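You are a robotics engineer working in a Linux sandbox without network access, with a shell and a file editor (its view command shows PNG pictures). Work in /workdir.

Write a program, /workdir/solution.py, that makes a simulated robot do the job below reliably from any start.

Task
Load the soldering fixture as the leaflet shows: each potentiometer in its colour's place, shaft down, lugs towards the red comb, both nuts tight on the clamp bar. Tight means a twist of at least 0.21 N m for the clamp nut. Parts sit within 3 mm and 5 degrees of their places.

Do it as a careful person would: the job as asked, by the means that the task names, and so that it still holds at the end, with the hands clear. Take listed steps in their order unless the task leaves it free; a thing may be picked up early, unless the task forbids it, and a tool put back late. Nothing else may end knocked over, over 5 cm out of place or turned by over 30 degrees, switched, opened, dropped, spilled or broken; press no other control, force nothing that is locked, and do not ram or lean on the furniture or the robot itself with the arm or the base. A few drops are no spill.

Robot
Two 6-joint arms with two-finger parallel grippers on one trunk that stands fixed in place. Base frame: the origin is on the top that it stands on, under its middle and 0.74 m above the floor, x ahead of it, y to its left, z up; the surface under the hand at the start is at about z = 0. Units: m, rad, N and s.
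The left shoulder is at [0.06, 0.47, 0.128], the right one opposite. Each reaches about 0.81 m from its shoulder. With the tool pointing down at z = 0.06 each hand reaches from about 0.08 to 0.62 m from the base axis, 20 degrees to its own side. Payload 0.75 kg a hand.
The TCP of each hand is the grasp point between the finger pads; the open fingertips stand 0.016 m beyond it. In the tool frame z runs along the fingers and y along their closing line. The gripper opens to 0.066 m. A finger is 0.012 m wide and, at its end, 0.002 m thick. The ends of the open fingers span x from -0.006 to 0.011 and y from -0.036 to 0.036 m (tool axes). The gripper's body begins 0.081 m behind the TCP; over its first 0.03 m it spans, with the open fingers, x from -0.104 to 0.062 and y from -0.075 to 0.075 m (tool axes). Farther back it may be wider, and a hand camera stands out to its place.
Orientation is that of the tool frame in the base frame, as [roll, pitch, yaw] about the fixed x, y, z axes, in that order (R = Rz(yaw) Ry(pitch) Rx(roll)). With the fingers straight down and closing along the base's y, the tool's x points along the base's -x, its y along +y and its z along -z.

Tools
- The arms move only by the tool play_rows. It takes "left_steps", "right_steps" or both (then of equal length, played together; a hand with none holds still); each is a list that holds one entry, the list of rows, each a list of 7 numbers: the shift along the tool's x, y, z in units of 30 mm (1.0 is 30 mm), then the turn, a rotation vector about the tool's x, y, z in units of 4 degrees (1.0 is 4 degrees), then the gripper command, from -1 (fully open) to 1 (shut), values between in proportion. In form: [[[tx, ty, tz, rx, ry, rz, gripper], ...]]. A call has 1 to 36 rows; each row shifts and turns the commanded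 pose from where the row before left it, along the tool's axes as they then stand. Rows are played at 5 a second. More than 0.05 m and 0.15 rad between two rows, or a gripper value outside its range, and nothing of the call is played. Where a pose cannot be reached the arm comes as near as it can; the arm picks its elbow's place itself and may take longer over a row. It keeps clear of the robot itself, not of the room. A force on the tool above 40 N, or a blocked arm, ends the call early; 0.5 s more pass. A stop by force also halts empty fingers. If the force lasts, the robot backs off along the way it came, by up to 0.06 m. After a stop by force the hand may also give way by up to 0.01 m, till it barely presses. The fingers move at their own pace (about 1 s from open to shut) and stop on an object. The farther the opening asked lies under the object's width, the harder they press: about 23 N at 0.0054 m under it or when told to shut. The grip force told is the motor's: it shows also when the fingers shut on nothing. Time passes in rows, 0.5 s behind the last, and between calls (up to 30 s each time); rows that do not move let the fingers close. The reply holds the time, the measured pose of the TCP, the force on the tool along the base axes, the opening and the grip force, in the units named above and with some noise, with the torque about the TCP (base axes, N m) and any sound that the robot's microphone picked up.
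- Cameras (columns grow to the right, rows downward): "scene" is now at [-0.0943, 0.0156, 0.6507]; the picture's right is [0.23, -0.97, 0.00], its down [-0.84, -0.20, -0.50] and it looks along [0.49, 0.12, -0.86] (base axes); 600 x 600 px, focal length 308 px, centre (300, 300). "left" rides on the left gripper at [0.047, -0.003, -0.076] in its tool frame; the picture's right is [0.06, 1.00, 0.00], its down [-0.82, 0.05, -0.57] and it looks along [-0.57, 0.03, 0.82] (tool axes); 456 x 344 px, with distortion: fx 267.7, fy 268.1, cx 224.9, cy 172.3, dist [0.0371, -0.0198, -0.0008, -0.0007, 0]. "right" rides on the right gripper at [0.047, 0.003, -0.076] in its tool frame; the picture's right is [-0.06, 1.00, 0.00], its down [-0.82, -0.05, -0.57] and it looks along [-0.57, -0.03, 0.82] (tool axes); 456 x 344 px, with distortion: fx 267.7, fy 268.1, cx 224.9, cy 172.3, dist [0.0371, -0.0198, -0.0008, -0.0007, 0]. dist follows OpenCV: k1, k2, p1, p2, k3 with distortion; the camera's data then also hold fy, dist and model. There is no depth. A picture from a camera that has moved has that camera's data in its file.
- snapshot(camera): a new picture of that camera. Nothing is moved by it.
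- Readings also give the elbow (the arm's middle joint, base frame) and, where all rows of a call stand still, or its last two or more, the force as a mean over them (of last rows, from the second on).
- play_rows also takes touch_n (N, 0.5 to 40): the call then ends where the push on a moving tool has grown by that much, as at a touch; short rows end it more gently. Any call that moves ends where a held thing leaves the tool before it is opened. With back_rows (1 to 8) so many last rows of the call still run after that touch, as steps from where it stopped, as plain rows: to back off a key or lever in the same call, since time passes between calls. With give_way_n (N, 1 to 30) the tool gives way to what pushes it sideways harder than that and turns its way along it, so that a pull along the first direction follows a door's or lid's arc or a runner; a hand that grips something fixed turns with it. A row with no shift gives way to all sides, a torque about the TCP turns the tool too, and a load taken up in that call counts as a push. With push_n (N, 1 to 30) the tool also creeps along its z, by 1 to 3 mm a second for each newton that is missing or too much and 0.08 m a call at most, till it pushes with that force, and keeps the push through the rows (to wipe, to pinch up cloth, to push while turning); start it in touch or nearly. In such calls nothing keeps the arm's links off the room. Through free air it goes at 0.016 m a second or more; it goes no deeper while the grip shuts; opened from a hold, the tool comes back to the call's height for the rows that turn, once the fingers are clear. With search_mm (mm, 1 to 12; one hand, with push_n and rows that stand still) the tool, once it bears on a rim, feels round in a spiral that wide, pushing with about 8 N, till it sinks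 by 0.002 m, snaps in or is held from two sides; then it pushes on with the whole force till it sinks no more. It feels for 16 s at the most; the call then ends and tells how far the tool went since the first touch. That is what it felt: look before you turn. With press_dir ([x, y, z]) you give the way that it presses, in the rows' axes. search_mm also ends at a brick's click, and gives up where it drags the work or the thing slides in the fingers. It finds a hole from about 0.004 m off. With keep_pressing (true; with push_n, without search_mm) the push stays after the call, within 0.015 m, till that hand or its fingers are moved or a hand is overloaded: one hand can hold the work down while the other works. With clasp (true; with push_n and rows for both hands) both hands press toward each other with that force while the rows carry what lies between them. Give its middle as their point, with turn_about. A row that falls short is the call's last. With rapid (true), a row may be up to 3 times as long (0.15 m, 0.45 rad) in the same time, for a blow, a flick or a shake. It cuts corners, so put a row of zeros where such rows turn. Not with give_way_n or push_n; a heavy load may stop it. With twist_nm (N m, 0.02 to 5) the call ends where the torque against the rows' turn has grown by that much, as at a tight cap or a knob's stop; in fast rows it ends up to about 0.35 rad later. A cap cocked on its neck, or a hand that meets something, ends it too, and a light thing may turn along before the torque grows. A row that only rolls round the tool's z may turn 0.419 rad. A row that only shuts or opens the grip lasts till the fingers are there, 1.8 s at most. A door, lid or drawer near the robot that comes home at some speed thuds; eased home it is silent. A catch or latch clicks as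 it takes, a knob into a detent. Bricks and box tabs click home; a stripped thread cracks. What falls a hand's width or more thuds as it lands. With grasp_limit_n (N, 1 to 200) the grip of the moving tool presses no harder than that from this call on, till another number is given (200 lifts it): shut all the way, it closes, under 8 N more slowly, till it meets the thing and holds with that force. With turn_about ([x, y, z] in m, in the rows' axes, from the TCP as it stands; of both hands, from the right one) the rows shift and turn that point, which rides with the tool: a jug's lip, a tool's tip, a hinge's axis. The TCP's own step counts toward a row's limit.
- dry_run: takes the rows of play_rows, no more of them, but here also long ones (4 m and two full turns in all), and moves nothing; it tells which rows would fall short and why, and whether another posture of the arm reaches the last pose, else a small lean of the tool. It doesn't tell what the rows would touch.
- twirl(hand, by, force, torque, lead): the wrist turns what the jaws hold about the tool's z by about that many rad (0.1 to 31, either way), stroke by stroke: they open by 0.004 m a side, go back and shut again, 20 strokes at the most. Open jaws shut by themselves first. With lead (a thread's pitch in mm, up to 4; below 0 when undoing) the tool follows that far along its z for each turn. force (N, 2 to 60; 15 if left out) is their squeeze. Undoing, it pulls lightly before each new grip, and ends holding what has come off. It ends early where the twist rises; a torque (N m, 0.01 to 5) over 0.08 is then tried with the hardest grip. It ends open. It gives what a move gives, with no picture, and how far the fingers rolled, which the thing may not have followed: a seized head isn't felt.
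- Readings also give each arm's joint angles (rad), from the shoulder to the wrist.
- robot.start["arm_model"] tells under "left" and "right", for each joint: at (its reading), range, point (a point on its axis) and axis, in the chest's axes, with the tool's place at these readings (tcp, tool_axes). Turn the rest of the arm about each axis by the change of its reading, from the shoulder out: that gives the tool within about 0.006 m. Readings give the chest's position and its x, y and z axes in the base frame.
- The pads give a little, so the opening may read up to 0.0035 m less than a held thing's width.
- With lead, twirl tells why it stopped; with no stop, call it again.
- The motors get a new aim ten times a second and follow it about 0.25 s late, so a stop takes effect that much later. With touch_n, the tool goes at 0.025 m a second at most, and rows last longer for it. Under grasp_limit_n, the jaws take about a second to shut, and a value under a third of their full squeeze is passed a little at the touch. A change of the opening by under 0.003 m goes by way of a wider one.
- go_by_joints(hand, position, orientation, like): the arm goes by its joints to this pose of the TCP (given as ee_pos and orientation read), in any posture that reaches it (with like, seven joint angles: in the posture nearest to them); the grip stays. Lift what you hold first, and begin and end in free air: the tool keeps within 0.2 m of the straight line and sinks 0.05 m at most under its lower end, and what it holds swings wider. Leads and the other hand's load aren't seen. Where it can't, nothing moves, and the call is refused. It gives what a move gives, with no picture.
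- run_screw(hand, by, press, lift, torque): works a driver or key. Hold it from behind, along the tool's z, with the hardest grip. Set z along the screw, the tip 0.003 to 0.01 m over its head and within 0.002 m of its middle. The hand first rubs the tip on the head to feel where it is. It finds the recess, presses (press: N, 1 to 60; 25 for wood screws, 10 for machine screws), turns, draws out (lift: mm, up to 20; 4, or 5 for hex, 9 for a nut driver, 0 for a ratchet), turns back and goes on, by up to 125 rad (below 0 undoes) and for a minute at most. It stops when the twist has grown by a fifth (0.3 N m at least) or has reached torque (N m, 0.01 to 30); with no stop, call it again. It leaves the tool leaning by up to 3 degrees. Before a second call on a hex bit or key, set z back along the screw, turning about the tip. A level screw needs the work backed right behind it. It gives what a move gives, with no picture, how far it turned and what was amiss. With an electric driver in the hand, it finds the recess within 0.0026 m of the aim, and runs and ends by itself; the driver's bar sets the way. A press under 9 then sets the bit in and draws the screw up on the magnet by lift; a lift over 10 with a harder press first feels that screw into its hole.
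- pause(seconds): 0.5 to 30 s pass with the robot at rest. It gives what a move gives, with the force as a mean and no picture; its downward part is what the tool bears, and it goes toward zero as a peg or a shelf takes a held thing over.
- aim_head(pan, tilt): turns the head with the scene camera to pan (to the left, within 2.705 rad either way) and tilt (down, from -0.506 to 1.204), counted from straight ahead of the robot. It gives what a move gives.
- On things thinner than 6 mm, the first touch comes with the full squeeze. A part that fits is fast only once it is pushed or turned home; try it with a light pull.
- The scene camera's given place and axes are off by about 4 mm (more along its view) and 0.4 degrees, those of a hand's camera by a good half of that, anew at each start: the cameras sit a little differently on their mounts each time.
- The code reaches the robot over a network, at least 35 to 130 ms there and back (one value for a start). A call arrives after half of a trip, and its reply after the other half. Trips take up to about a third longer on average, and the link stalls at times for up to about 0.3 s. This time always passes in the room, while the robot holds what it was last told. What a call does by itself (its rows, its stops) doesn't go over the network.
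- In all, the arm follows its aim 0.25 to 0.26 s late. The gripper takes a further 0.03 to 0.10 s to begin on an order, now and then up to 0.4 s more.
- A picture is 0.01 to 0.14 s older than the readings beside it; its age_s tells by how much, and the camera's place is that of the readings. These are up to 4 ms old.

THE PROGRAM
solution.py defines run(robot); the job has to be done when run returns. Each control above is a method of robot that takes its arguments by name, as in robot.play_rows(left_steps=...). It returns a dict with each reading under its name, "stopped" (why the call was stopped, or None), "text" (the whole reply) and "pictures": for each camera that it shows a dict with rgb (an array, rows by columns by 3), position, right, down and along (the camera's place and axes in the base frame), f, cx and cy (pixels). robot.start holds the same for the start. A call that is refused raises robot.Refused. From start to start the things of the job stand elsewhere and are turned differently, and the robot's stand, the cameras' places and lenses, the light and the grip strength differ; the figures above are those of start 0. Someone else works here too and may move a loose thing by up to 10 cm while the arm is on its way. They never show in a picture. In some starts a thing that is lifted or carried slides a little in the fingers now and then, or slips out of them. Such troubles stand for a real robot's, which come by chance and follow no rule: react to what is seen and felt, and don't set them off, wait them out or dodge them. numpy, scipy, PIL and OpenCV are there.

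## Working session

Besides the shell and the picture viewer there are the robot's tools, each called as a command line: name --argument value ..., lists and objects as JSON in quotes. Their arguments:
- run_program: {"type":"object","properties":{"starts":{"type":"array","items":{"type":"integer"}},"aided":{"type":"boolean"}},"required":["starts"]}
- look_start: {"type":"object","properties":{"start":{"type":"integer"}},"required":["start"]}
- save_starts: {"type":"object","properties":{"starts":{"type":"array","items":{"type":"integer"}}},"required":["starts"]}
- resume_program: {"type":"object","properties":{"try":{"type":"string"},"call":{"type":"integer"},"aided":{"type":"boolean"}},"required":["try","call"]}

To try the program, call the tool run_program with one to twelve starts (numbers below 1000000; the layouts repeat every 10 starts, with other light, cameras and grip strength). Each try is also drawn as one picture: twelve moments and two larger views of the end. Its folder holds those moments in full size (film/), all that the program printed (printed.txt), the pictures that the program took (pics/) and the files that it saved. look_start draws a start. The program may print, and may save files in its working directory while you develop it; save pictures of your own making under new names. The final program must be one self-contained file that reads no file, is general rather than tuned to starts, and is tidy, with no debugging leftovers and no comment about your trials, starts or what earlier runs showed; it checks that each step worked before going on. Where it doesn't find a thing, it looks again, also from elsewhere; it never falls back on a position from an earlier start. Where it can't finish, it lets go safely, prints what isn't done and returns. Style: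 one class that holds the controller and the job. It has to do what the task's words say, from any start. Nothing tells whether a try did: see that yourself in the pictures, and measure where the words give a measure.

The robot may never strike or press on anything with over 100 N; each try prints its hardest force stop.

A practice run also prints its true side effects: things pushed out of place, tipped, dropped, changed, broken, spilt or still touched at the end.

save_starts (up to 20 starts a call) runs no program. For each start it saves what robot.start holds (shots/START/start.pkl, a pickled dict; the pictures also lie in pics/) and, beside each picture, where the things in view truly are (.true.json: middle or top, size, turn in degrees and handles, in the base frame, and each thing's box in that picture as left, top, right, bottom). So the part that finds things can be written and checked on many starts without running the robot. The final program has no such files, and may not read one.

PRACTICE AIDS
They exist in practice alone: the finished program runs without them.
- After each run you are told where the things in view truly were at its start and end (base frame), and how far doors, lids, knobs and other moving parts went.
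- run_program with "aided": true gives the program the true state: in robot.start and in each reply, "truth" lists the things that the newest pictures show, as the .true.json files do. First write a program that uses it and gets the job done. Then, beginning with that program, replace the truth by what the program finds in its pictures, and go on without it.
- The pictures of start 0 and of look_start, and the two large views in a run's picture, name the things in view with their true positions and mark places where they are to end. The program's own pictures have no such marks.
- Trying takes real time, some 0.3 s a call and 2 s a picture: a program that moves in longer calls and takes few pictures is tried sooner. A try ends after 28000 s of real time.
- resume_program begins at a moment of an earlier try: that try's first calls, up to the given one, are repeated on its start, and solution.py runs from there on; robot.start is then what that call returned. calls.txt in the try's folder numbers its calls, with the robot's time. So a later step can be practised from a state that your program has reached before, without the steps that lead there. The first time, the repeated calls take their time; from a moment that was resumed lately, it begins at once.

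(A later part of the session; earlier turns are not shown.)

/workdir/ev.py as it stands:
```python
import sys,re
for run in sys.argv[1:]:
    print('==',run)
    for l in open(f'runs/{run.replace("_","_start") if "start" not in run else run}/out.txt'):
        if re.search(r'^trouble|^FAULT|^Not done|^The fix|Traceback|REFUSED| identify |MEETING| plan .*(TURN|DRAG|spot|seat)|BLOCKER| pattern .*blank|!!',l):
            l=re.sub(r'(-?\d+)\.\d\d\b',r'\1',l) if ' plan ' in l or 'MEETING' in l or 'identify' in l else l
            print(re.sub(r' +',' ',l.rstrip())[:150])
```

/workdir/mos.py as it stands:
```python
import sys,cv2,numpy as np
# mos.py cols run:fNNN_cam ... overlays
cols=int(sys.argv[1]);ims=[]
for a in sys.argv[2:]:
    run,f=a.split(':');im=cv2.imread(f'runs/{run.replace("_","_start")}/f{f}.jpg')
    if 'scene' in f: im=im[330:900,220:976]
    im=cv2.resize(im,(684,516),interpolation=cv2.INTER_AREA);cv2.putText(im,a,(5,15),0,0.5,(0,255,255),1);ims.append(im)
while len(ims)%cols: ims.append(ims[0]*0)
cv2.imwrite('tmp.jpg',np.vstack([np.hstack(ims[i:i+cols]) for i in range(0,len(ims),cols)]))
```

```bash
cd /workdir && python ev.py 049_61 049_62 | grep -v "seat [0-9]" | cut -c1-130
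```

```text
== 049_61
[22 37s] plan nest 222 -40 -0 0 0 4 right grasp 2 0 22 0 180 0 spot 158 26 0 0 0 140 2.4
trouble: the nest bar did not go in
[176 242s] identify nest True q 0 [132 133 11] [ 0 0 100.2 ]
[227 307s] BLOCKER comb green 4
[233 324s] identify green 4 True 200 175 0 -0 -0 -40
[233 324s] plan comb 314 -154 -0 0 -0 -3 right grasp 2 0 22 0 180 0 spot 134 50 0 0 0 120 2.0
[313 452s] identify green 3 True 196 246 0 0 0 -79
trouble: a green part was not where it had been seen
[347 504s] identify green 2 True 188 319 0 -0 0 98
[373 547s] identify green 11 True 393 162 7 -27 -86 -27
[373 547s] plan green 11 393 162 7 -27 -86 -27 left grasp 11 0 27 -0 -90 -0 spot 148 170 8 -0 -90 -0 2.9
[394 588s] identify green 11 True 145 170 7 1 -89 1
[394 588s] plan green 11 145 170 7 1 -89 1 left grasp 9 -0 40 -163 0 76 spot 122 170 0 0 0 135 5.9
[416 632s] identify green 11 True 122 175 8 -81 60 80
[416 632s] plan green 11 122 175 8 -81 60 80 left grasp -11 0 27 127 -0 127 spot 140 151 8 -100 41 100 5.3
trouble: the left fingers did not shut on their part
[430 655s] plan green 11 122 175 7 -80 60 80 left grasp -11 0 27 127 -0 127 spot 148 158 8 -127 0 127 2.7
[452 695s] identify green 11 True 147 156 8 -127 -0 127
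[452 695s] plan green 11 147 156 8 -127 -0 127 left grasp -12 0 36 163 -0 76 spot 122 158 0 0 0 -45 4.9
[472 744s] identify green 11 True 123 156 0 -0 -0 -45
[527 824s] identify blue 7 True 376 342 -0 -0 -0 -28
FAULT at [0.3006, 0.222, 0.088] 0.0
 !! play_rows ['t: 845.5']
trouble: the left arm stopped: FAULT: the held thing left the tool
[548 866s] identify blue 6 True 284 540 0 -0 -0 51
[581 918s] identify blue 12 True 388 265 32 -169 60 0
[581 918s] plan blue 12 388 265 32 -169 60 0 left grasp -0 -7 11 -31 -31 -85 spot 138 153 20 -108 -44 28 2.3
[602 962s] identify blue 12 True 144 146 7 -84 -35 35
[629 1018s] identify blue 8 True 147 385 0 -0 -0 43
trouble: a blue part was not where it had been seen
[658 1083s] identify blue 5 True 350 582 0 -0 -0 -81
[686 1128s] plan clamp 250 -106 -0 0 0 0 right grasp -2 0 20 -180 0 0 spot 134 26 0 0 0 -60 1.7
FAULT at [0.2995, 0.1847, 0.0978] 0.0
 !! play_rows ['t: 1203.1']
trouble: the left arm stopped: FAULT: the held thing left the tool
[740 1227s] identify clamp True q 0 [296 184 51] [ 2 -0 -89]
The fixture is loaded and both nuts are tight.
== 049_62
[22 42s] plan nest 411 -119 0 0 -0 -0 right grasp 2 0 22 0 180 0 spot 134 26 0 0 0 120 4.4
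[75 128s] BLOCKER comb green 4
[81 144s] identify green 4 True 202 151 0 -0 -0 -56
[81 144s] plan comb 347 -259 0 0 0 -10 right grasp -2 0 22 -180 0 0 spot 134 2 0 0 0 -70 1.4
[165 279s] identify green 2 True 348 335 0 0 0 -85
[191 323s] identify green 1 True 453 470 -0 -0 0 58
[218 380s] identify green 3 True 210 554 -0 -0 0 -37
[218 380s] plan green 3 210 554 -0 -0 0 -37 left grasp 10 0 38 -0 -140 -0 spot 146 170 0 -0 -0 -90 4.2
trouble: a green part was not where it had been seen
[244 438s] identify green 11 True 132 179 13 -67 -75 -46
[244 438s] plan green 11 132 179 13 -67 -75 -46 left grasp 14 0 27 -0 -90 -0 spot 160 170 8 -0 -90 -0 1.6
trouble: the green part has been moved
[256 467s] identify green 11 True 133 179 7 -57 -75 -57
[256 467s] plan green 11 133 179 7 -57 -75 -57 left grasp 11 0 29 -0 -100 -0 spot 160 170 8 -0 -90 -0 4.0
[277 502s] identify green 11 True 159 169 8 -0 -90 -0
[277 502s] plan green 11 159 169 8 -0 -90 -0 left grasp 11 0 37 -0 -135 -0 spot 146 170 0 -0 -0 -90 5.2
trouble: a green part was not where it had been seen
[304 555s] identify green 14 True 129 226 32 87 157 0
[304 555s] plan green 14 129 226 32 87 157 0 left grasp -0 -9 13 -39 -39 -83 spot 103 188 8 -41 100 -100 1.5
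[327 609s] identify green 14 True 103 188 8 -40 102 -102
[355 656s] identify blue 6 True 443 184 0 0 -0 148
FAULT at [0.3557, 0.1713, 0.1501] 0.0
 !! play_rows ['t: 675.0', 'heard: thud']
trouble: the left arm stopped: FAULT: the held thing left the tool
[374 692s] identify blue 5 True 433 321 -0 -0 -0 54
trouble: the blue potentiometer for place 3 did not go in
[472 822s] identify blue 7 True 165 277 0 -0 0 48
[494 858s] identify blue 15 True 376 165 8 -64 76 -75
[494 858s] plan blue 15 376 165 8 -64 76 -75 left grasp -0 -11 30 -69 69 69 spot 67 176 8 -41 100 -100 4.7
[512 897s] identify blue 15 True 65 175 7 -42 100 -100
[534 940s] identify blue 8 True 98 346 0 -0 -0 15
[562 987s] identify blue 16 True 197 153 32 -58 -170 -0
[562 987s] plan blue 16 197 153 32 -58 -170 -0 left grasp -0 -10 14 -31 31 85 spot 157 170 20 -87 -87 55 2.9
trouble: the blue part has shifted in the fingers
[596 1055s] identify blue 17 True 146 169 31 167 64 -0
[596 1055s] plan blue 17 146 169 31 167 64 -0 left grasp -0 -7 11 -31 -31 -85 spot 157 170 20 -87 -87 55 2.9
[617 1096s] identify blue 17 True 166 171 8 -69 -69 69
[646 1148s] plan clamp 356 -178 -0 0 -0 -5 right grasp 2 0 20 0 180 0 spot 146 2 0 0 0 120 1.2
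FAULT at [0.2982, 0.1343, 0.096] 0.0
 !! play_rows ['t: 1212.3']
trouble: the left arm stopped: FAULT: the held thing left the tool
[694 1236s] identify clamp True q 0 [305 135 53] [ 4 0 -89]
[818 1451s] plan nut 10 334 -61 0 -0 0 0 right grasp -0 -0 21 -127 127 0 spot 146 -46 0 0 0 0 3.7
The fixture is loaded and both nuts are tight.
```

```bash
cd /workdir && python ev.py 049_66 049_64 049_67 | grep -v "seat [0-9]" | grep -v "identify \(green\|blue\) [0-9]* True" | cut -c1-130
```

```text
== 049_66
[22 44s] plan nest 304 -68 0 0 -0 6 right grasp -5 0 20 177 -0 31 spot 122 14 0 -0 -0 -100 1.3
[79 138s] plan comb 283 -211 -0 0 0 -1 right grasp -2 0 22 -180 0 0 spot 122 -10 0 -0 -0 -100 1.3
FAULT at [0.3494, 0.2352, 0.0876] 0.0
 !! play_rows ['t: 264.0']
trouble: the left arm stopped: FAULT: the held thing left the tool
[159 287s] BLOCKER green 11 None
[181 342s] BLOCKER green 12 None
[230 446s] BLOCKER green 13 None
[311 604s] plan green 14 176 63 31 -179 15 -0 left grasp -0 -4 10 -23 -23 -87 spot 93 174 20 -51 124 -79 4.1
[466 891s] plan clamp 319 -136 0 0 0 1 right grasp 2 0 20 0 180 0 spot 170 -22 0 0 0 120 3.2
FAULT at [0.349, 0.1331, 0.095] 0.0
 !! play_rows ['t: 963.2']
trouble: the left arm stopped: FAULT: the held thing left the tool
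trouble: the green potentiometer for place 1 does not sit right
[522 1001s] identify green 1 False 387 246 0 -64 -75 51
trouble: a green part was not where it had been seen
[530 1020s] identify green 3 False 346 149 0 0 0 0
trouble: a green part was not where it had been seen
[538 1038s] identify green 14 False 354 52 0 0 0 0
trouble: a green part was not where it had been seen
[546 1054s] identify green 15 False 353 244 0 0 0 0
trouble: a green part was not where it had been seen
[554 1070s] identify green 16 False 323 223 -4 -70 80 -86
trouble: a green part was not where it had been seen
[562 1086s] identify green 17 False 391 137 0 -70 -96 73
trouble: a green part was not where it had been seen
[570 1107s] identify green 18 False 354 53 0 0 0 0
trouble: a green part was not where it had been seen
[578 1124s] identify green 19 False 353 244 0 0 0 0
trouble: a green part was not where it had been seen
Not done: the green potentiometer for place 1, the green potentiometer for place 2, the green potentiometer for place 4, the green
== 049_64
[22 44s] plan nest 327 -117 0 0 0 1 right grasp -0 0 22 0 160 0 spot 98 74 0 0 0 140 4.4
trouble: the nest part has been moved
[36 75s] identify nest True q 0 [ 241 -104 11] [-0 0 3]
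[36 75s] plan nest 241 -104 0 -0 0 3 right grasp -1 0 22 -179 0 15 spot 86 74 0 0 0 -20 1.2
[104 196s] BLOCKER comb blue 8
[110 214s] plan comb 295 -240 -0 -0 0 12 right grasp 2 0 22 0 180 0 spot 122 86 0 0 0 -50 1.8
 !! play_rows ['t: 273.2', 'stopped in row 1 (left hand): the held thing left the tool; the commanded pose is now the measured one
trouble: the left arm stopped: stopped in row 1 (left hand): the held thing left the tool; the commanded pose is now the measured 
[157 295s] identify comb True q 0 [125 91 13] [ 1 0.3 -48]
FAULT at [0.3499, 0.2348, 0.0816] 0.0
 !! play_rows ['t: 377.0']
trouble: the left arm stopped: FAULT: the held thing left the tool
[225 408s] BLOCKER green 3 blue 11
[229 420s] plan green 3 332 356 32 -5 179 -0 left grasp -0 -0 9 7 -7 89 spot 386 362 32 127 -127 -0 6.2
[250 460s] plan green 3 386 360 32 -127 127 -0 left grasp -0 -9 13 -23 23 87 spot 398 350 20 -115 -0 -0 3.1
[440 793s] plan blue 13 329 347 12 -18 -96 -20 left grasp 11 0 27 -0 -90 -0 spot 476 476 8 35 -84 35 2.4
[459 826s] plan blue 13 475 476 8 36 -84 37 left grasp 9 -0 40 -163 0 76 spot 398 362 0 0 0 135 1.8
trouble: the blue part has been moved
[472 868s] plan blue 13 476 475 8 36 -84 36 left grasp 10 0 38 -0 -140 -0 spot 374 362 0 0 0 90 3.8
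trouble: a blue part was not where it had been seen
[498 926s] plan blue 14 368 318 31 -139 113 0 left grasp -0 -10 14 -31 31 85 spot 422 348 8 -90 -0 -0 2.2
FAULT at [0.3285, 0.0699, 0.1389] 0.0
 !! play_rows ['t: 1050.8']
trouble: the left arm stopped: FAULT: the held thing left the tool
[571 1068s] identify clamp True q 1 [324 37 49] [65 -2 14]
trouble: the clamp part has been moved
[585 1094s] identify clamp False q 0 [342 36 7. ] [ 0. 0. 14]
trouble: a clamp part was not where it had been seen
[593 1108s] identify clamp True q 2 [324 35 49] [137 -3 14]
trouble: no hand can move the clamp part
[602 1125s] identify clamp True q 0 [324 36 48] [-42 -3.2 14]
trouble: no hand can move the clamp part
[610 1140s] identify clamp True q 0 [324 36 48] [-42 -3 14]
trouble: no hand can move the clamp part
[618 1155s] identify clamp True q 0 [324 36 48] [-42 -3 14]
trouble: no hand can move the clamp part
[626 1170s] identify clamp True q 0 [324.3 36 48] [-41 -3 14]
trouble: no hand can move the clamp part
[634 1187s] identify clamp True q 0 [324.5 36 48] [-41.3 -3 14]
trouble: no hand can move the clamp part
[642 1201s] identify clamp True q 0 [324 36.4 49] [-41 -3 14]
trouble: no hand can move the clamp part
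Not done: the clamp bar, the left nut, the right nut, tightening the nuts
== 049_67
[22 38s] plan nest 303 -38 -0 0 -0 -6 right grasp 2 0 22 0 180 0 spot 158 26 0 0 0 70 2.5
[76 126s] plan comb 364 -145 -0 -0 0 1 right grasp 2 0 22 0 180 0 spot 158 26 0 0 0 70 1.6
trouble: the blue part has been moved
FAULT at [0.388, 0.36, 0.2162] 0.0
 !! play_rows ['t: 504.9', 'heard: thud']
trouble: the left arm stopped: FAULT: the held thing left the tool
[306 521s] plan blue 12 360 400 7 77 -63 77 left grasp 11 -0 32 -127 0 127 spot 43 151 8 -100 -41 -100 1.5
[356 612s] plan blue 11 457 260 32 -106 -144 0 left grasp -0 -4 10 -23 -23 -87 spot 66 141 20 -108 -44 28 1.8
[469 816s] plan clamp 357 -102 0 0 -0 -1 right grasp 2 0 20 0 180 0 spot 146 26 0 0 0 130 1.2
FAULT at [0.3428, 0.1683, 0.1066] 0.0
 !! play_rows ['t: 877.9']
trouble: the left arm stopped: FAULT: the held thing left the tool
[510 896s] identify clamp False q 0 [369.3 189 7. ] [ 0. -0. 47.]
trouble: a clamp part was not where it had been seen
[518 909s] identify clamp False q 0 [369 189 7. ] [ 0. -0. 47.]
trouble: a clamp part was not where it had been seen
[526 923s] identify clamp False q 0 [369 189 7. ] [ 0. -0. 47.]
trouble: a clamp part was not where it had been seen
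[534 937s] identify clamp False q 0 [369 189 7. ] [ 0. -0. 47]
trouble: a clamp part was not where it had been seen
[543 955s] identify clamp False q 0 [369 189.5 7. ] [ 0. -0. 47]
trouble: a clamp part was not where it had been seen
[552 977s] identify clamp False q 0 [369 189 7. ] [ 0. -0. 47]
trouble: a clamp part was not where it had been seen
[560 991s] identify clamp False q 0 [369 189 7. ] [ 0. -0. 47]
trouble: a clamp part was not where it had been seen
[568 1005s] identify clamp False q 0 [369 189 7. ] [ 0. -0. 47]
trouble: a clamp part was not where it had been seen
[576 1017s] identify clamp False q 0 [369 189.4 7. ] [ 0. -0. 47]
trouble: a clamp part was not where it had been seen
Not done: the clamp bar, the left nut, the right nut, tightening the nuts
```

```bash
cd /workdir && awk '/plan nest/{c++} c==2' runs/049_start61/out.txt | grep -v "glide\|route" | head -75 | cut -c1-210
```

```text
[43 75s] plan nest 157.78 26.01 0.00 0.00 0.00 140.00 left grasp -2.60 0.00 22.00 -180.00 0.00 0.00 seat 0.3
[45 83s]   grip left 0.039 0.0391 0.0
[48 89s]   fit 22 ['left', 'scene'] {'plate': 0.93, 'clamp': 0.99, 'comb': 0.98, 'nest': 0.95, 'rack': 0.96} dl 0.76 -0.24 -0.21 0.10 -0.10 0.03
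[53 95s]  settled -0.44 -0.49 -0.47 0.12 0.06 0.32
[54 96s]   grip left 0 0.0279 25.2
[59 112s]   grip right 0.066 0.0657 0.0
[62 112s]   fit 23 ['left', 'right', 'scene'] {'plate': 0.77, 'rack': 0.97, 'nest': 0.73, 'nut 9': 0.94, 'nut 10': 0.89, 'clamp': 1.0, 'comb': 0.97} dl -2.99 -0.01 -0.51 0.10 0.49 0.49 dr 0.23 0.41 0.61 -0.17 -
[62 112s]   fit 24 ['left', 'right', 'scene'] {'nest': 0.74} dl -0.23 -0.00 -0.07 0.01 0.04 0.02 dr 0.05 0.03 0.02 0.01 -0.01 -0.01 | in hand -0.14 -0.01 -0.22 0.02 0.08 -0.00
[66 115s]   fit 25 ['left', 'right', 'scene'] {'plate': 0.8, 'rack': 0.98, 'nest': 0.7, 'nut 9': 0.95, 'nut 10': 0.88, 'clamp': 0.99, 'comb': 0.97} dl -0.53 0.09 -0.20 0.00 0.12 -0.02 dr 0.07 0.06 0.07 0.01 0.0
[66 115s]   fit 26 ['left', 'right', 'scene'] {'nest': 0.7} dl -0.09 -0.01 -0.07 0.01 0.02 0.02 dr 0.03 0.02 0.01 0.01 -0.00 -0.01 | in hand -0.08 -0.03 -0.12 -0.00 0.05 -0.01
[71 120s]  settled 0.23 0.32 0.89 0.12 0.45 -0.13
[72 122s]  touched nest 1.57 1.00 7.89 0.49 -0.45 -0.05 z 68.9 push 19.2
[73 123s]  touched nest -1.18 0.51 -4.41 -0.39 0.39 -0.14 z 72.6 push -6.7
[77 124s]   fit 27 ['left', 'right', 'scene'] {'plate': 0.79, 'rack': 0.96, 'nest': 0.71, 'nut 9': 0.96, 'nut 10': 0.91, 'clamp': 1.0, 'comb': 0.97} dl -0.60 -0.12 -0.07 -0.00 0.04 0.05 dr -0.07 0.08 0.05 0.00 
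[77 124s]   fit 28 ['left', 'right', 'scene'] {'nest': 0.72} dl -0.09 0.00 -0.01 0.00 0.01 0.01 dr 0.01 -0.00 -0.01 0.00 -0.00 -0.01 | in hand 0.07 -0.05 0.08 -0.12 -0.02 -0.00
[81 129s]  settled 0.08 0.06 0.54 0.47 -0.13 0.11
[82 131s]  touched nest 0.79 0.62 8.80 0.30 -0.57 -0.05 z 69.8 push 19.8
[83 133s]  touched nest -1.18 -0.38 -4.12 -0.31 0.72 -0.21 z 72.9 push -6.5
[87 134s]   fit 29 ['left', 'right', 'scene'] {'plate': 0.79, 'rack': 0.95, 'nest': 0.72, 'nut 9': 0.97, 'nut 10': 0.89, 'clamp': 1.0, 'comb': 0.97} dl -0.33 0.12 0.01 0.06 0.05 -0.03 dr 0.16 0.11 0.03 0.01 0.0
[87 134s]   fit 30 ['left', 'right', 'scene'] {'nest': 0.71} dl -0.05 -0.01 -0.03 -0.00 0.01 0.02 dr 0.01 0.01 0.00 0.00 -0.00 -0.01 | in hand 0.01 -0.06 -0.01 -0.14 0.01 0.04
[89 136s]  settled -0.29 -0.38 0.76 0.95 -0.20 -0.03
[90 138s]  touched nest -0.16 -0.23 8.50 0.44 -0.63 0.05 z 69.5 push 14.3
[91 140s]  touched nest -0.60 -0.41 -6.19 -0.59 1.02 -0.39 z 70.8 push -6.3
[95 141s]   fit 31 ['left', 'right', 'scene'] {'plate': 0.78, 'rack': 0.68, 'nest': 0.72, 'nut 9': 0.96, 'nut 10': 0.89, 'clamp': 1.0, 'comb': 0.97} dl -0.18 0.12 -0.17 0.02 -0.02 -0.01 dr -0.03 -0.02 0.03 0.00
[95 141s]   fit 32 ['left', 'right', 'scene'] {'nest': 0.72} dl -0.05 -0.00 -0.01 0.00 0.01 0.01 dr 0.01 -0.00 -0.00 -0.00 -0.00 -0.00 | in hand -0.00 -0.00 0.00 -0.01 -0.00 -0.00
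[98 145s]  settled 0.20 -0.10 0.38 0.76 -0.45 0.03
[99 146s]  touched nest 0.16 0.02 8.88 0.79 -0.51 0.05 z 69.9 push 16.7
[100 148s]  touched nest 0.91 0.16 -1.65 -0.01 0.12 0.01 z 75.3 push -5.7
[104 149s]   fit 33 ['left', 'right', 'scene'] {'plate': 0.79, 'rack': 0.68, 'nest': 0.7, 'nut 9': 0.96, 'nut 10': 0.89, 'clamp': 1.0, 'comb': 0.97} dl -0.39 0.13 0.05 0.06 0.06 0.03 dr -0.08 -0.01 0.08 0.01 -0
[104 149s]   fit 34 ['left', 'right', 'scene'] {'nest': 0.71} dl -0.05 0.00 -0.02 0.00 0.01 0.01 dr 0.01 -0.00 -0.00 -0.00 -0.00 -0.00 | in hand 0.01 -0.01 -0.01 -0.06 0.00 -0.03
[108 153s]  settled -0.19 0.49 0.35 0.63 -0.13 -0.02
[109 155s]  touched nest 0.20 0.96 8.49 0.57 -0.39 -0.05 z 69.5 push 15.6
[110 157s]  touched nest -1.35 -0.95 -5.09 -0.17 0.73 -0.02 z 71.9 push -7.5
[114 158s]   fit 35 ['left', 'right', 'scene'] {'plate': 0.78, 'rack': 0.7, 'nest': 0.73, 'nut 9': 0.99, 'nut 10': 0.86, 'clamp': 1.0, 'comb': 0.99} dl -0.27 -0.13 -0.08 0.02 -0.04 0.06 dr -0.14 -0.09 -0.01 0.0
[114 158s]   fit 36 ['left', 'right', 'scene'] {'nest': 0.72} dl -0.06 0.01 0.03 0.00 0.01 0.01 dr 0.00 -0.01 -0.01 -0.00 -0.00 -0.00 | in hand -0.00 -0.03 0.01 -0.04 -0.00 -0.02
[119 163s]  settled 0.36 1.11 0.28 -0.59 0.21 -0.05
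[120 165s]  touched nest 0.46 1.07 7.88 0.25 -0.01 -0.01 z 68.9 push 20.2
[121 166s]  touched nest -0.16 -2.09 -3.71 -0.40 0.97 0.02 z 73.3 push -7.4
[125 167s]   fit 37 ['left', 'right', 'scene'] {'plate': 0.77, 'rack': 0.66, 'nest': 0.73, 'nut 9': 0.97, 'nut 10': 0.82, 'clamp': 1.0, 'comb': 0.97} dl -0.22 0.09 0.08 -0.02 0.03 -0.01 dr -0.03 -0.01 0.00 0.02
[125 167s]   fit 38 ['left', 'right', 'scene'] {'nest': 0.73} dl -0.02 -0.02 0.01 -0.01 0.01 -0.00 dr 0.00 0.00 -0.00 0.00 -0.00 -0.00 | in hand 0.02 0.02 0.06 0.02 -0.02 -0.02
[129 171s]  settled -0.19 -0.59 0.44 1.26 -0.26 0.06
[130 174s]  touched nest 1.08 2.71 8.63 0.75 -0.84 -0.03 z 69.6 push 7.4
[131 175s]  touched nest -0.68 0.10 -1.65 -0.18 0.35 0.08 z 75.4 push -5.1
[135 176s]   fit 39 ['left', 'right', 'scene'] {'plate': 0.76, 'rack': 0.73, 'nest': 0.71, 'nut 9': 0.97, 'nut 10': 0.86, 'clamp': 1.0, 'comb': 0.99} dl -0.54 -0.12 -0.10 0.08 0.04 0.07 dr 0.07 -0.04 0.07 0.01 
[135 176s]   fit 40 ['left', 'right', 'scene'] {'nest': 0.7} dl -0.11 0.00 0.00 0.01 0.02 0.02 dr 0.01 -0.00 -0.00 -0.00 -0.00 -0.00 | in hand -0.00 0.01 -0.01 0.01 -0.00 -0.01
[140 182s]  settled -0.70 0.80 0.44 0.78 0.04 0.12
[141 183s]  touched nest 0.67 1.54 8.20 0.77 -0.47 0.00 z 69.2 push 19.4
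[142 185s]  touched nest 1.16 0.35 -5.07 0.14 0.32 -0.01 z 71.9 push -7.4
[146 186s]   fit 41 ['left', 'right', 'scene'] {'plate': 0.75, 'rack': 0.73, 'nest': 0.7, 'nut 9': 0.97, 'nut 10': 0.91, 'clamp': 1.0, 'comb': 0.97} dl -0.39 0.23 -0.05 -0.01 -0.05 0.05 dr 0.01 -0.02 0.03 0.01 
[146 186s]   fit 42 ['left', 'right', 'scene'] {'nest': 0.72} dl -0.04 0.03 0.02 0.01 0.01 0.00 dr -0.00 -0.00 -0.00 -0.00 -0.00 0.00 | in hand 0.03 -0.05 0.03 -0.16 -0.02 0.02
[151 191s]  settled -1.11 0.58 0.21 0.16 -0.14 -0.13
[152 193s]  touched nest -0.51 0.86 8.70 0.27 -0.34 -0.03 z 69.7 push 19.7
[153 195s]  touched nest 0.30 -0.32 -4.61 -0.28 0.13 -0.06 z 72.4 push -7.0
trouble: the nest bar did not go in
[153 195s] CHECKPOINT recover 153
[158 213s]  touched nest 0.47 0.50 -0.47 0.18 -0.26 -0.02 z 25.1 push -3.8
[159 214s]  touched nest -0.17 0.30 -0.45 0.11 -0.23 -0.15 z 21.1 push -3.2
[160 215s]  touched nest 0.25 0.40 -0.18 0.09 -0.25 -0.11 z 17.3 push -1.9
[161 215s]  touched nest 0.17 0.14 -0.45 0.06 -0.19 -0.08 z 13.1 push -2.6
[162 216s]  touched nest -0.20 0.87 -0.16 0.07 -0.27 -0.19 z 9.4 push -3.2
[163 217s]  touched nest -0.47 -0.10 -0.01 -0.10 -0.07 -0.26 z 5.5 push -2.6
[164 218s]  touched nest -0.66 0.16 1.41 0.20 -0.01 0.07 z 2.9 push -0.9
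[165 220s]  touched nest -2.37 -0.09 4.44 0.08 0.51 -0.27 z 2.0 push 18.9
[166 221s]   grip left 0.039 0.0387 0.0
[170 231s]   fit 43 ['scene'] {'plate': 0.94, 'rack': 1.0, 'clamp': 0.99, 'comb': 0.97, 'nut 9': 1.0, 'nut 10': 1.0}
[170 231s]   pattern scene clamp 0.87 250.00 -106.00 11.20 0.00 0.00 0.00
[170 231s]   fit 44 ['scene'] {'clamp': 0.99}
[170 231s]   pattern scene comb 0.9 312.00 -154.00 17.60 0.00 0.00 -2.50
[170 231s]   fit 45 ['scene'] {'comb': 0.97}
[170 231s]   pattern scene nest 0.99 134.00 134.00 22.00 0.00 0.00 100.50
[170 231s]   fit 46 ['scene'] {'nest': 0.95}
[170 231s] SURVEY {'plate': [296.0, 185.0, 0.0], 'leaflet': [478.0, 192.0, -3.0], 'rack': [284.0, 460.0, 0.0], 'clamp': [250.0, -106.0, -0.0], 'comb': [314.0, -154.0, 0.0], 'green 1': [417.0, 236.0, 0.0], 'gree
[170 231s] CHECKPOINT advance 0 170
[173 240s]   grip left 0.066 0.0657 0.0
[174 240s]   fit 47 ['left'] {'plate': 0.91, 'clamp': 0.96, 'comb': 0.93, 'nut 9': 0.87, 'nut 10': 0.96} dl -0.17 -0.12 -0.66 -0.07 -0.23 -0.15
```

```bash
cd /workdir && python mos.py 3 049_61:023_left 049_61:023_right 049_61:023_scene 049_61:055_left 049_61:055_right 049_61:055_scene 2>&1 | tail -1; awk '/plan nest/{c++} c==3' runs/049_start61/out.txt | grep -v "glide\|route" | head -24 | cut -c1-290
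```

```text
[176 242s] plan nest 132.16 133.79 0.96 0.15 0.33 100.20 left grasp -2.60 0.00 22.00 -180.00 0.00 0.00 seat 0.1
[177 248s]   grip left 0.039 0.0387 0.1
[180 254s]   fit 73 ['left', 'scene'] {'plate': 0.75, 'clamp': 0.97, 'nest': 1.0, 'rack': 1.0, 'comb': 0.98, 'nut 9': 1.0} dl -0.31 -0.58 0.02 0.14 -0.04 -0.05
[185 260s]  settled -0.44 -0.42 -0.12 0.44 0.17 -0.00
[186 261s]   grip left 0 0.0279 25.5
[193 278s]   fit 74 ['left', 'right', 'scene'] {'plate': 0.94, 'rack': 0.98, 'nest': 0.93, 'clamp': 1.0, 'nut 9': 0.89, 'nut 10': 0.56, 'comb': 0.96} dl 1.75 -0.45 1.87 -0.30 -0.70 -0.05 dr 0.47 2.48 -0.17 -0.10 0.10 0.06 | in hand 0.22 -0.01 0.37 -0.23 0.17 -0.00
[197 281s]   fit 75 ['left', 'right', 'scene'] {'plate': 0.93, 'rack': 0.98, 'nest': 0.93, 'clamp': 1.0, 'nut 9': 0.93, 'comb': 0.96} dl 0.09 -0.17 0.29 -0.03 -0.01 -0.04 dr -0.06 -0.35 -0.09 0.06 0.04 0.01 | in hand 0.01 -0.01 0.02 -0.05 -0.00 0.00
[199 283s]  settled -0.26 0.18 1.00 -0.04 0.05 -0.07
[200 285s]  touched nest 0.46 0.07 2.88 -0.16 -0.31 0.09 z 63.9 push -1.8
[203 285s]   fit 76 ['left', 'right', 'scene'] {'plate': 0.93, 'rack': 0.99, 'nest': 0.92, 'clamp': 1.0, 'nut 9': 0.92, 'comb': 0.96} dl 0.09 0.06 0.02 -0.05 -0.06 -0.01 dr -0.10 -0.05 -0.04 0.01 0.02 0.00 | in hand -0.01 -0.02 -0.07 -0.02 -0.10 -0.03
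[204 288s]  touched nest 0.55 -0.03 -1.68 -0.31 -0.10 0.07 z 75.3 push -7.6
[208 289s]   fit 77 ['left', 'right', 'scene'] {'plate': 0.94, 'rack': 0.99, 'nest': 0.92, 'nut 9': 0.92, 'clamp': 1.0, 'comb': 0.96} dl 0.14 0.16 0.39 -0.08 -0.09 0.02 dr -0.05 -0.00 -0.11 -0.02 0.00 -0.02 | in hand 0.01 -0.01 -0.01 0.00 -0.05 -0.01
[210 291s]  settled 0.05 0.41 0.40 0.02 -0.18 0.07
[211 292s]  touched nest 0.50 -0.14 5.53 0.14 -0.31 0.02 z 66.5 push 17.5
[212 294s]  touched nest -0.30 -1.33 -3.45 -0.20 0.26 0.05 z 73.5 push -8.4
[216 295s]   fit 78 ['left', 'right', 'scene'] {'plate': 0.94, 'rack': 0.97, 'nest': 0.93, 'nut 9': 0.97, 'clamp': 1.0, 'comb': 0.96} dl 0.01 -0.19 0.06 0.03 -0.02 -0.04 dr 0.02 0.01 0.03 -0.01 0.01 0.01 | in hand -0.04 0.00 0.12 0.02 0.19 0.03
[219 298s]  settled -0.17 -0.06 0.08 0.46 -0.40 -0.03
[220 300s]  touched nest -0.40 -0.28 0.29 0.11 -0.34 -0.03 z 61.3 push -2.6
[223 300s]   fit 79 ['left', 'right', 'scene'] {'plate': 0.93, 'rack': 0.99, 'nest': 0.93, 'nut 9': 0.94, 'clamp': 1.0, 'comb': 0.96} dl 0.40 0.09 0.27 -0.00 -0.04 0.03 dr -0.04 -0.02 -0.03 -0.01 0.00 -0.00 | in hand -0.04 -0.01 -0.07 0.01 0.04 -0.00
[224 304s]  touched nest 0.42 -0.04 1.12 0.08 -0.30 0.03 z 11.9 push 7.8
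[224 304s] release nest 0.42 -0.04 -0.08 0.08 -0.30 0.03
[225 305s]   grip left 0.039 0.0387 0.1
[227 307s]   fit 80 ['left'] {'plate': 0.94, 'rack': 0.99, 'nest': 0.9} dl 0.08 -0.31 -0.19 -0.06 0.01 -0.00
[227 307s] SITS nest True -0.16 -0.03 0.06 0.15 -0.06 0.02
```

View /workdir/tmp.jpg

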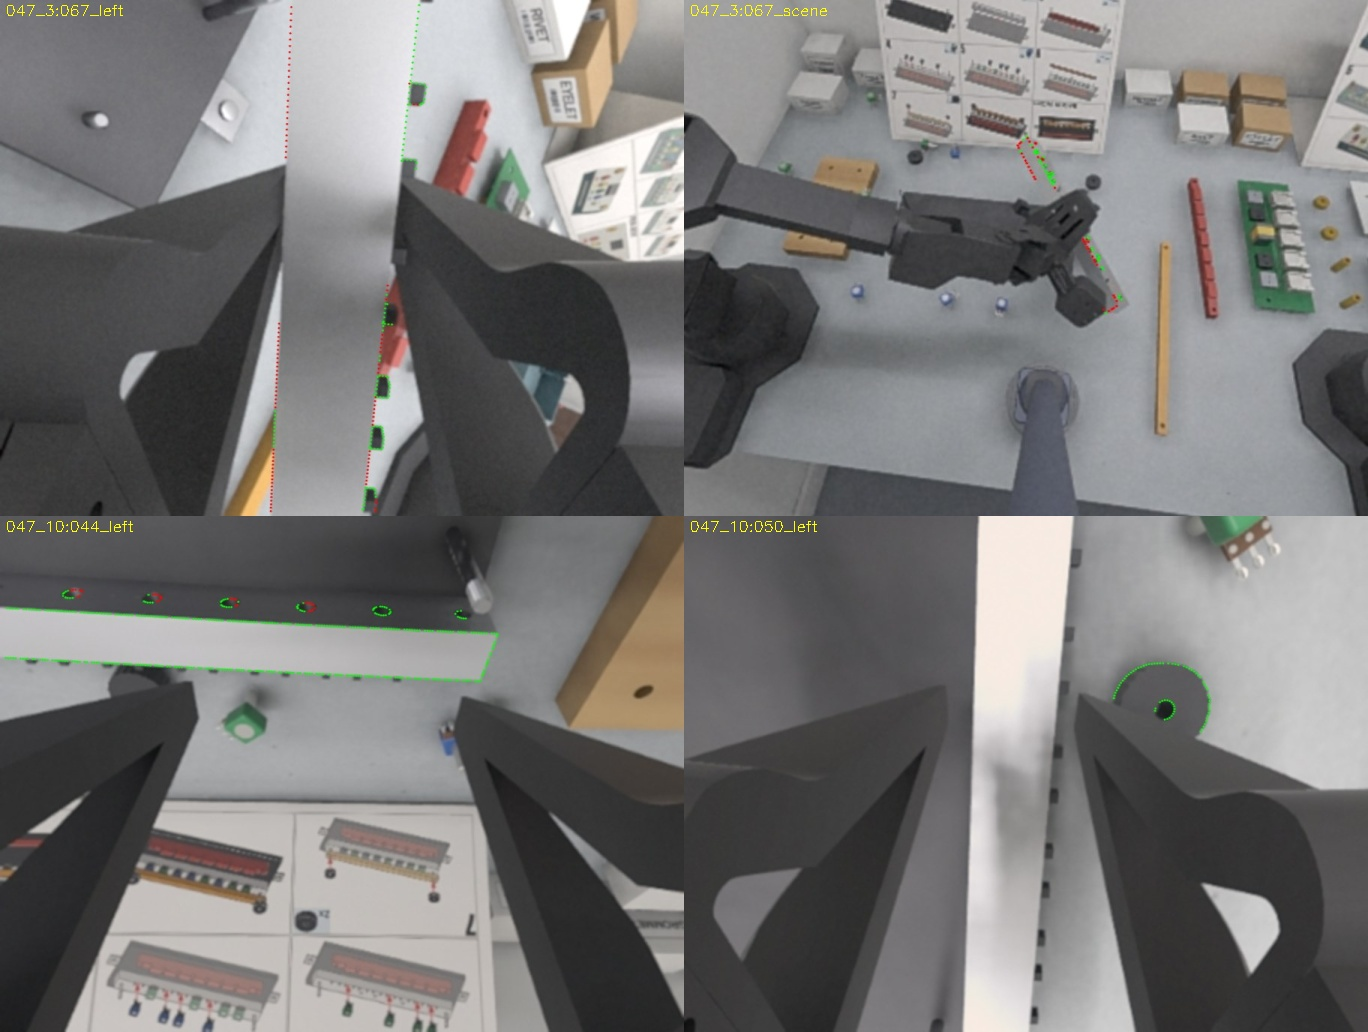

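```bash
cd /workdir && cat mos.py; cat tile2.py; cat cpl.py; cat bt0.py; ls runs/049_start61/f023* runs/049_start61/f074*
```

```text
import sys,cv2,numpy as np
# mos.py cols run:fNNN_cam ... overlays
cols=int(sys.argv[1]);ims=[]
for a in sys.argv[2:]:
    run,f=a.split(':');im=cv2.imread(f'runs/{run.replace("_","_start")}/f{f}.jpg')
    if 'scene' in f: im=im[330:900,220:976]
    im=cv2.resize(im,(684,516),interpolation=cv2.INTER_AREA);cv2.putText(im,a,(5,15),0,0.5,(0,255,255),1);ims.append(im)
while len(ims)%cols: ims.append(ims[0]*0)
cv2.imwrite('tmp.jpg',np.vstack([np.hstack(ims[i:i+cols]) for i in range(0,len(ims),cols)]))
import sys,cv2,numpy as np
# tile2.py cols run:call[:camera] ...  raw pictures by call number
import pickle,functools
@functools.lru_cache(1)
def lg(run): return pickle.load(open(f'runs/{run}/log.pkl','rb'))[1]
cols=int(sys.argv[1]);ims=[]
for a in sys.argv[2:]:
    run,c=a.split(':');run=run.replace('_','_start');p=lg(run)[int(c)-1][2]['pictures'];p=next(iter(p.values()))
    im=cv2.resize((255*(p['rgb']/255)**0.7).astype(np.uint8)[...,::-1],(456,344),interpolation=cv2.INTER_AREA);cv2.putText(im,a,(5,15),0,0.5,(0,255,255),1);ims.append(im)
while len(ims)%cols: ims.append(ims[0]*0)
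cv2.imwrite('tmp.jpg',np.vstack([np.hstack(ims[i:i+cols]) for i in range(0,len(ims),cols)]))
import pickle,sys,glob,numpy as np
from types import SimpleNamespace
src=''.join(open(f).read() for f in sorted(glob.glob('/workdir/src/[0-9]*.py')))
open('/workdir/built.py','w').write(src)
exec(compile(src,'/workdir/built.py','exec'))
np.set_printoptions(precision=2,suppress=True,linewidth=200)
def mm(T):
    t=twist_of(T);return ' '.join(f'{v:.1f}' for v in np.r_[t[:3]*1e3,t[3:]/DEG])
def load(run,cp):
    start,calls,d=pickle.load(open(glob.glob(f'/workdir/runs/{run}/cp_{cp}.pkl')[0],'rb'))
    L=FixtureLoader(SimpleNamespace(start=start));d.pop("tries",0);d.__setitem__("setbacks",[]) if isinstance(d["setbacks"],int) else 0;L.__dict__.update(d);return L
exec(open('cpl.py').read())
import re,ast,time
def case(run,label='nest'):
    txt=open(f'runs/{run}/out.txt').read()
    cps=[int(x) for x in re.findall(rf'CHECKPOINT close {label} (\d+)',txt)];truth=ast.literal_eval(re.findall(r'FAULT TRUTH (.*)',txt)[-1])[0]
    log=pickle.load(open(f'runs/{run}/log.pkl','rb'))[1]
    L=load(run,cps[-1])
    for t in L.things.values():
        if t.kind not in COLOURS: t.examined=True
    if label in L.things: L.forget(label)
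    def at(i):
        for j in range(i-1,-1,-1):
            if 'left_joint angles' in log[j][2]: L.note(log[j][2]);break
        cam=log[i-1][1]['camera'];return L.make_view(cam,log[i-1][2]['pictures'][cam])
    sc=[i+1 for i,(n,k,r) in enumerate(log) if n=='snapshot' and k['camera']=='scene'][-1]
    return L,at,sc,cps,truth
if __name__=='__main__':
  for s in range(12):
    L,at,sc,cps,truth=case(f'044_start{s}');v=at(sc);print(s,truth);t=time.time()
    for kind,h in (('nest',22),('nest',36),('nest',55),('nest',75),('blank',35)):
        score,p=L.best_pattern(v,kind,h*MM,['plate']);print('   ',kind,h,round(score,2),mm(p))
    print(time.time()-t)
runs/049_start61/f023_left.jpg
runs/049_start61/f023_right.jpg
runs/049_start61/f023_scene.jpg
runs/049_start61/f074_left.jpg
runs/049_start61/f074_right.jpg
runs/049_start61/f074_scene.jpg
```

```bash
cd /workdir && python mos.py 3 049_61:023_left 049_61:023_right 049_61:023_scene 049_61:074_left 049_61:074_right 049_61:074_scene; grep "fit 23 " runs/049_start61/out.txt; grep -n "fit \(1[0-9]\|2[0-2]\) " runs/049_start61/out.txt | cut -c1-250
```

```text
[62 112s]   fit 23 ['left', 'right', 'scene'] {'plate': 0.77, 'rack': 0.97, 'nest': 0.73, 'nut 9': 0.94, 'nut 10': 0.89, 'clamp': 1.0, 'comb': 0.97} dl -2.99 -0.01 -0.51 0.10 0.49 0.49 dr 0.23 0.41 0.61 -0.17 -0.08 -0.05 | in hand 0.44 0.05 -2.63 0.17 -0.35 0.02
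20:[5 7s]   fit 10 ['scene'] {'nut 9': 1.0}
21:[5 7s]   fit 11 ['scene'] {'nut 10': 1.0}
26:[7 14s]   fit 12 ['right'] {'plate': 1.0, 'rack': 0.92, 'clamp': 1.0, 'comb': 0.9, 'nest': 0.98, 'nut 9': 1.0, 'nut 10': 1.0} dr -0.70 -6.58 1.75 4.32 2.25 0.18
29:[9 17s]   fit 13 ['right'] {'plate': 0.99, 'rack': 0.97, 'nest': 1.0, 'nut 9': 0.94, 'nut 10': 0.92} dr -0.15 -0.68 1.22 -0.61 -0.17 0.07
32:[11 20s]   fit 14 ['right'] {'plate': 1.0, 'clamp': 1.0, 'comb': 0.98, 'nest': 1.0, 'nut 9': 0.92, 'nut 10': 0.93} dr 0.12 -0.33 -1.09 0.16 0.07 0.16
35:[13 22s]   fit 15 ['right'] {'plate': 0.96, 'clamp': 0.76, 'nest': 1.0, 'nut 9': 1.0} dr 0.92 -0.44 0.03 -0.13 -0.13 -0.09
41:[16 29s]   fit 16 ['left'] {'plate': 0.66, 'rack': 0.74} dl 4.72 -2.72 -3.73 0.64 0.65 3.33
44:[18 31s]   fit 17 ['left'] {'plate': 0.81, 'rack': 1.0} dl 3.16 5.49 2.89 0.06 -0.39 -0.03
47:[20 34s]   fit 18 ['left'] {'plate': 0.71, 'rack': 1.0} dl -0.12 2.10 4.81 0.07 -0.16 0.23
50:[22 37s]   fit 19 ['left'] {'plate': 0.99, 'clamp': 0.97, 'comb': 0.94, 'nest': 1.0, 'nut 9': 0.79, 'nut 10': 0.81} dl -1.02 0.56 -1.29 0.17 -0.31 -0.14
58:[27 49s]   fit 20 ['right', 'scene'] {'plate': 0.97, 'clamp': 0.94, 'comb': 0.98, 'nest': 0.96, 'nut 9': 0.76, 'rack': 1.0, 'nut 10': 1.0} dr 0.42 0.70 -0.23 0.05 0.06 -0.02
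69:[38 68s]   fit 21 ['right', 'scene'] {'plate': 0.96, 'nest': 0.93, 'rack': 0.99, 'clamp': 0.98, 'comb': 0.92} dr 0.28 -0.40 -0.11 0.01 0.01 0.03 | in hand 0.08 -0.13 0.03 0.03 -0.13 0.01
84:[48 89s]   fit 22 ['left', 'scene'] {'plate': 0.93, 'clamp': 0.99, 'comb': 0.98, 'nest': 0.95, 'rack': 0.96} dl 0.76 -0.24 -0.21 0.10 -0.10 0.03
```

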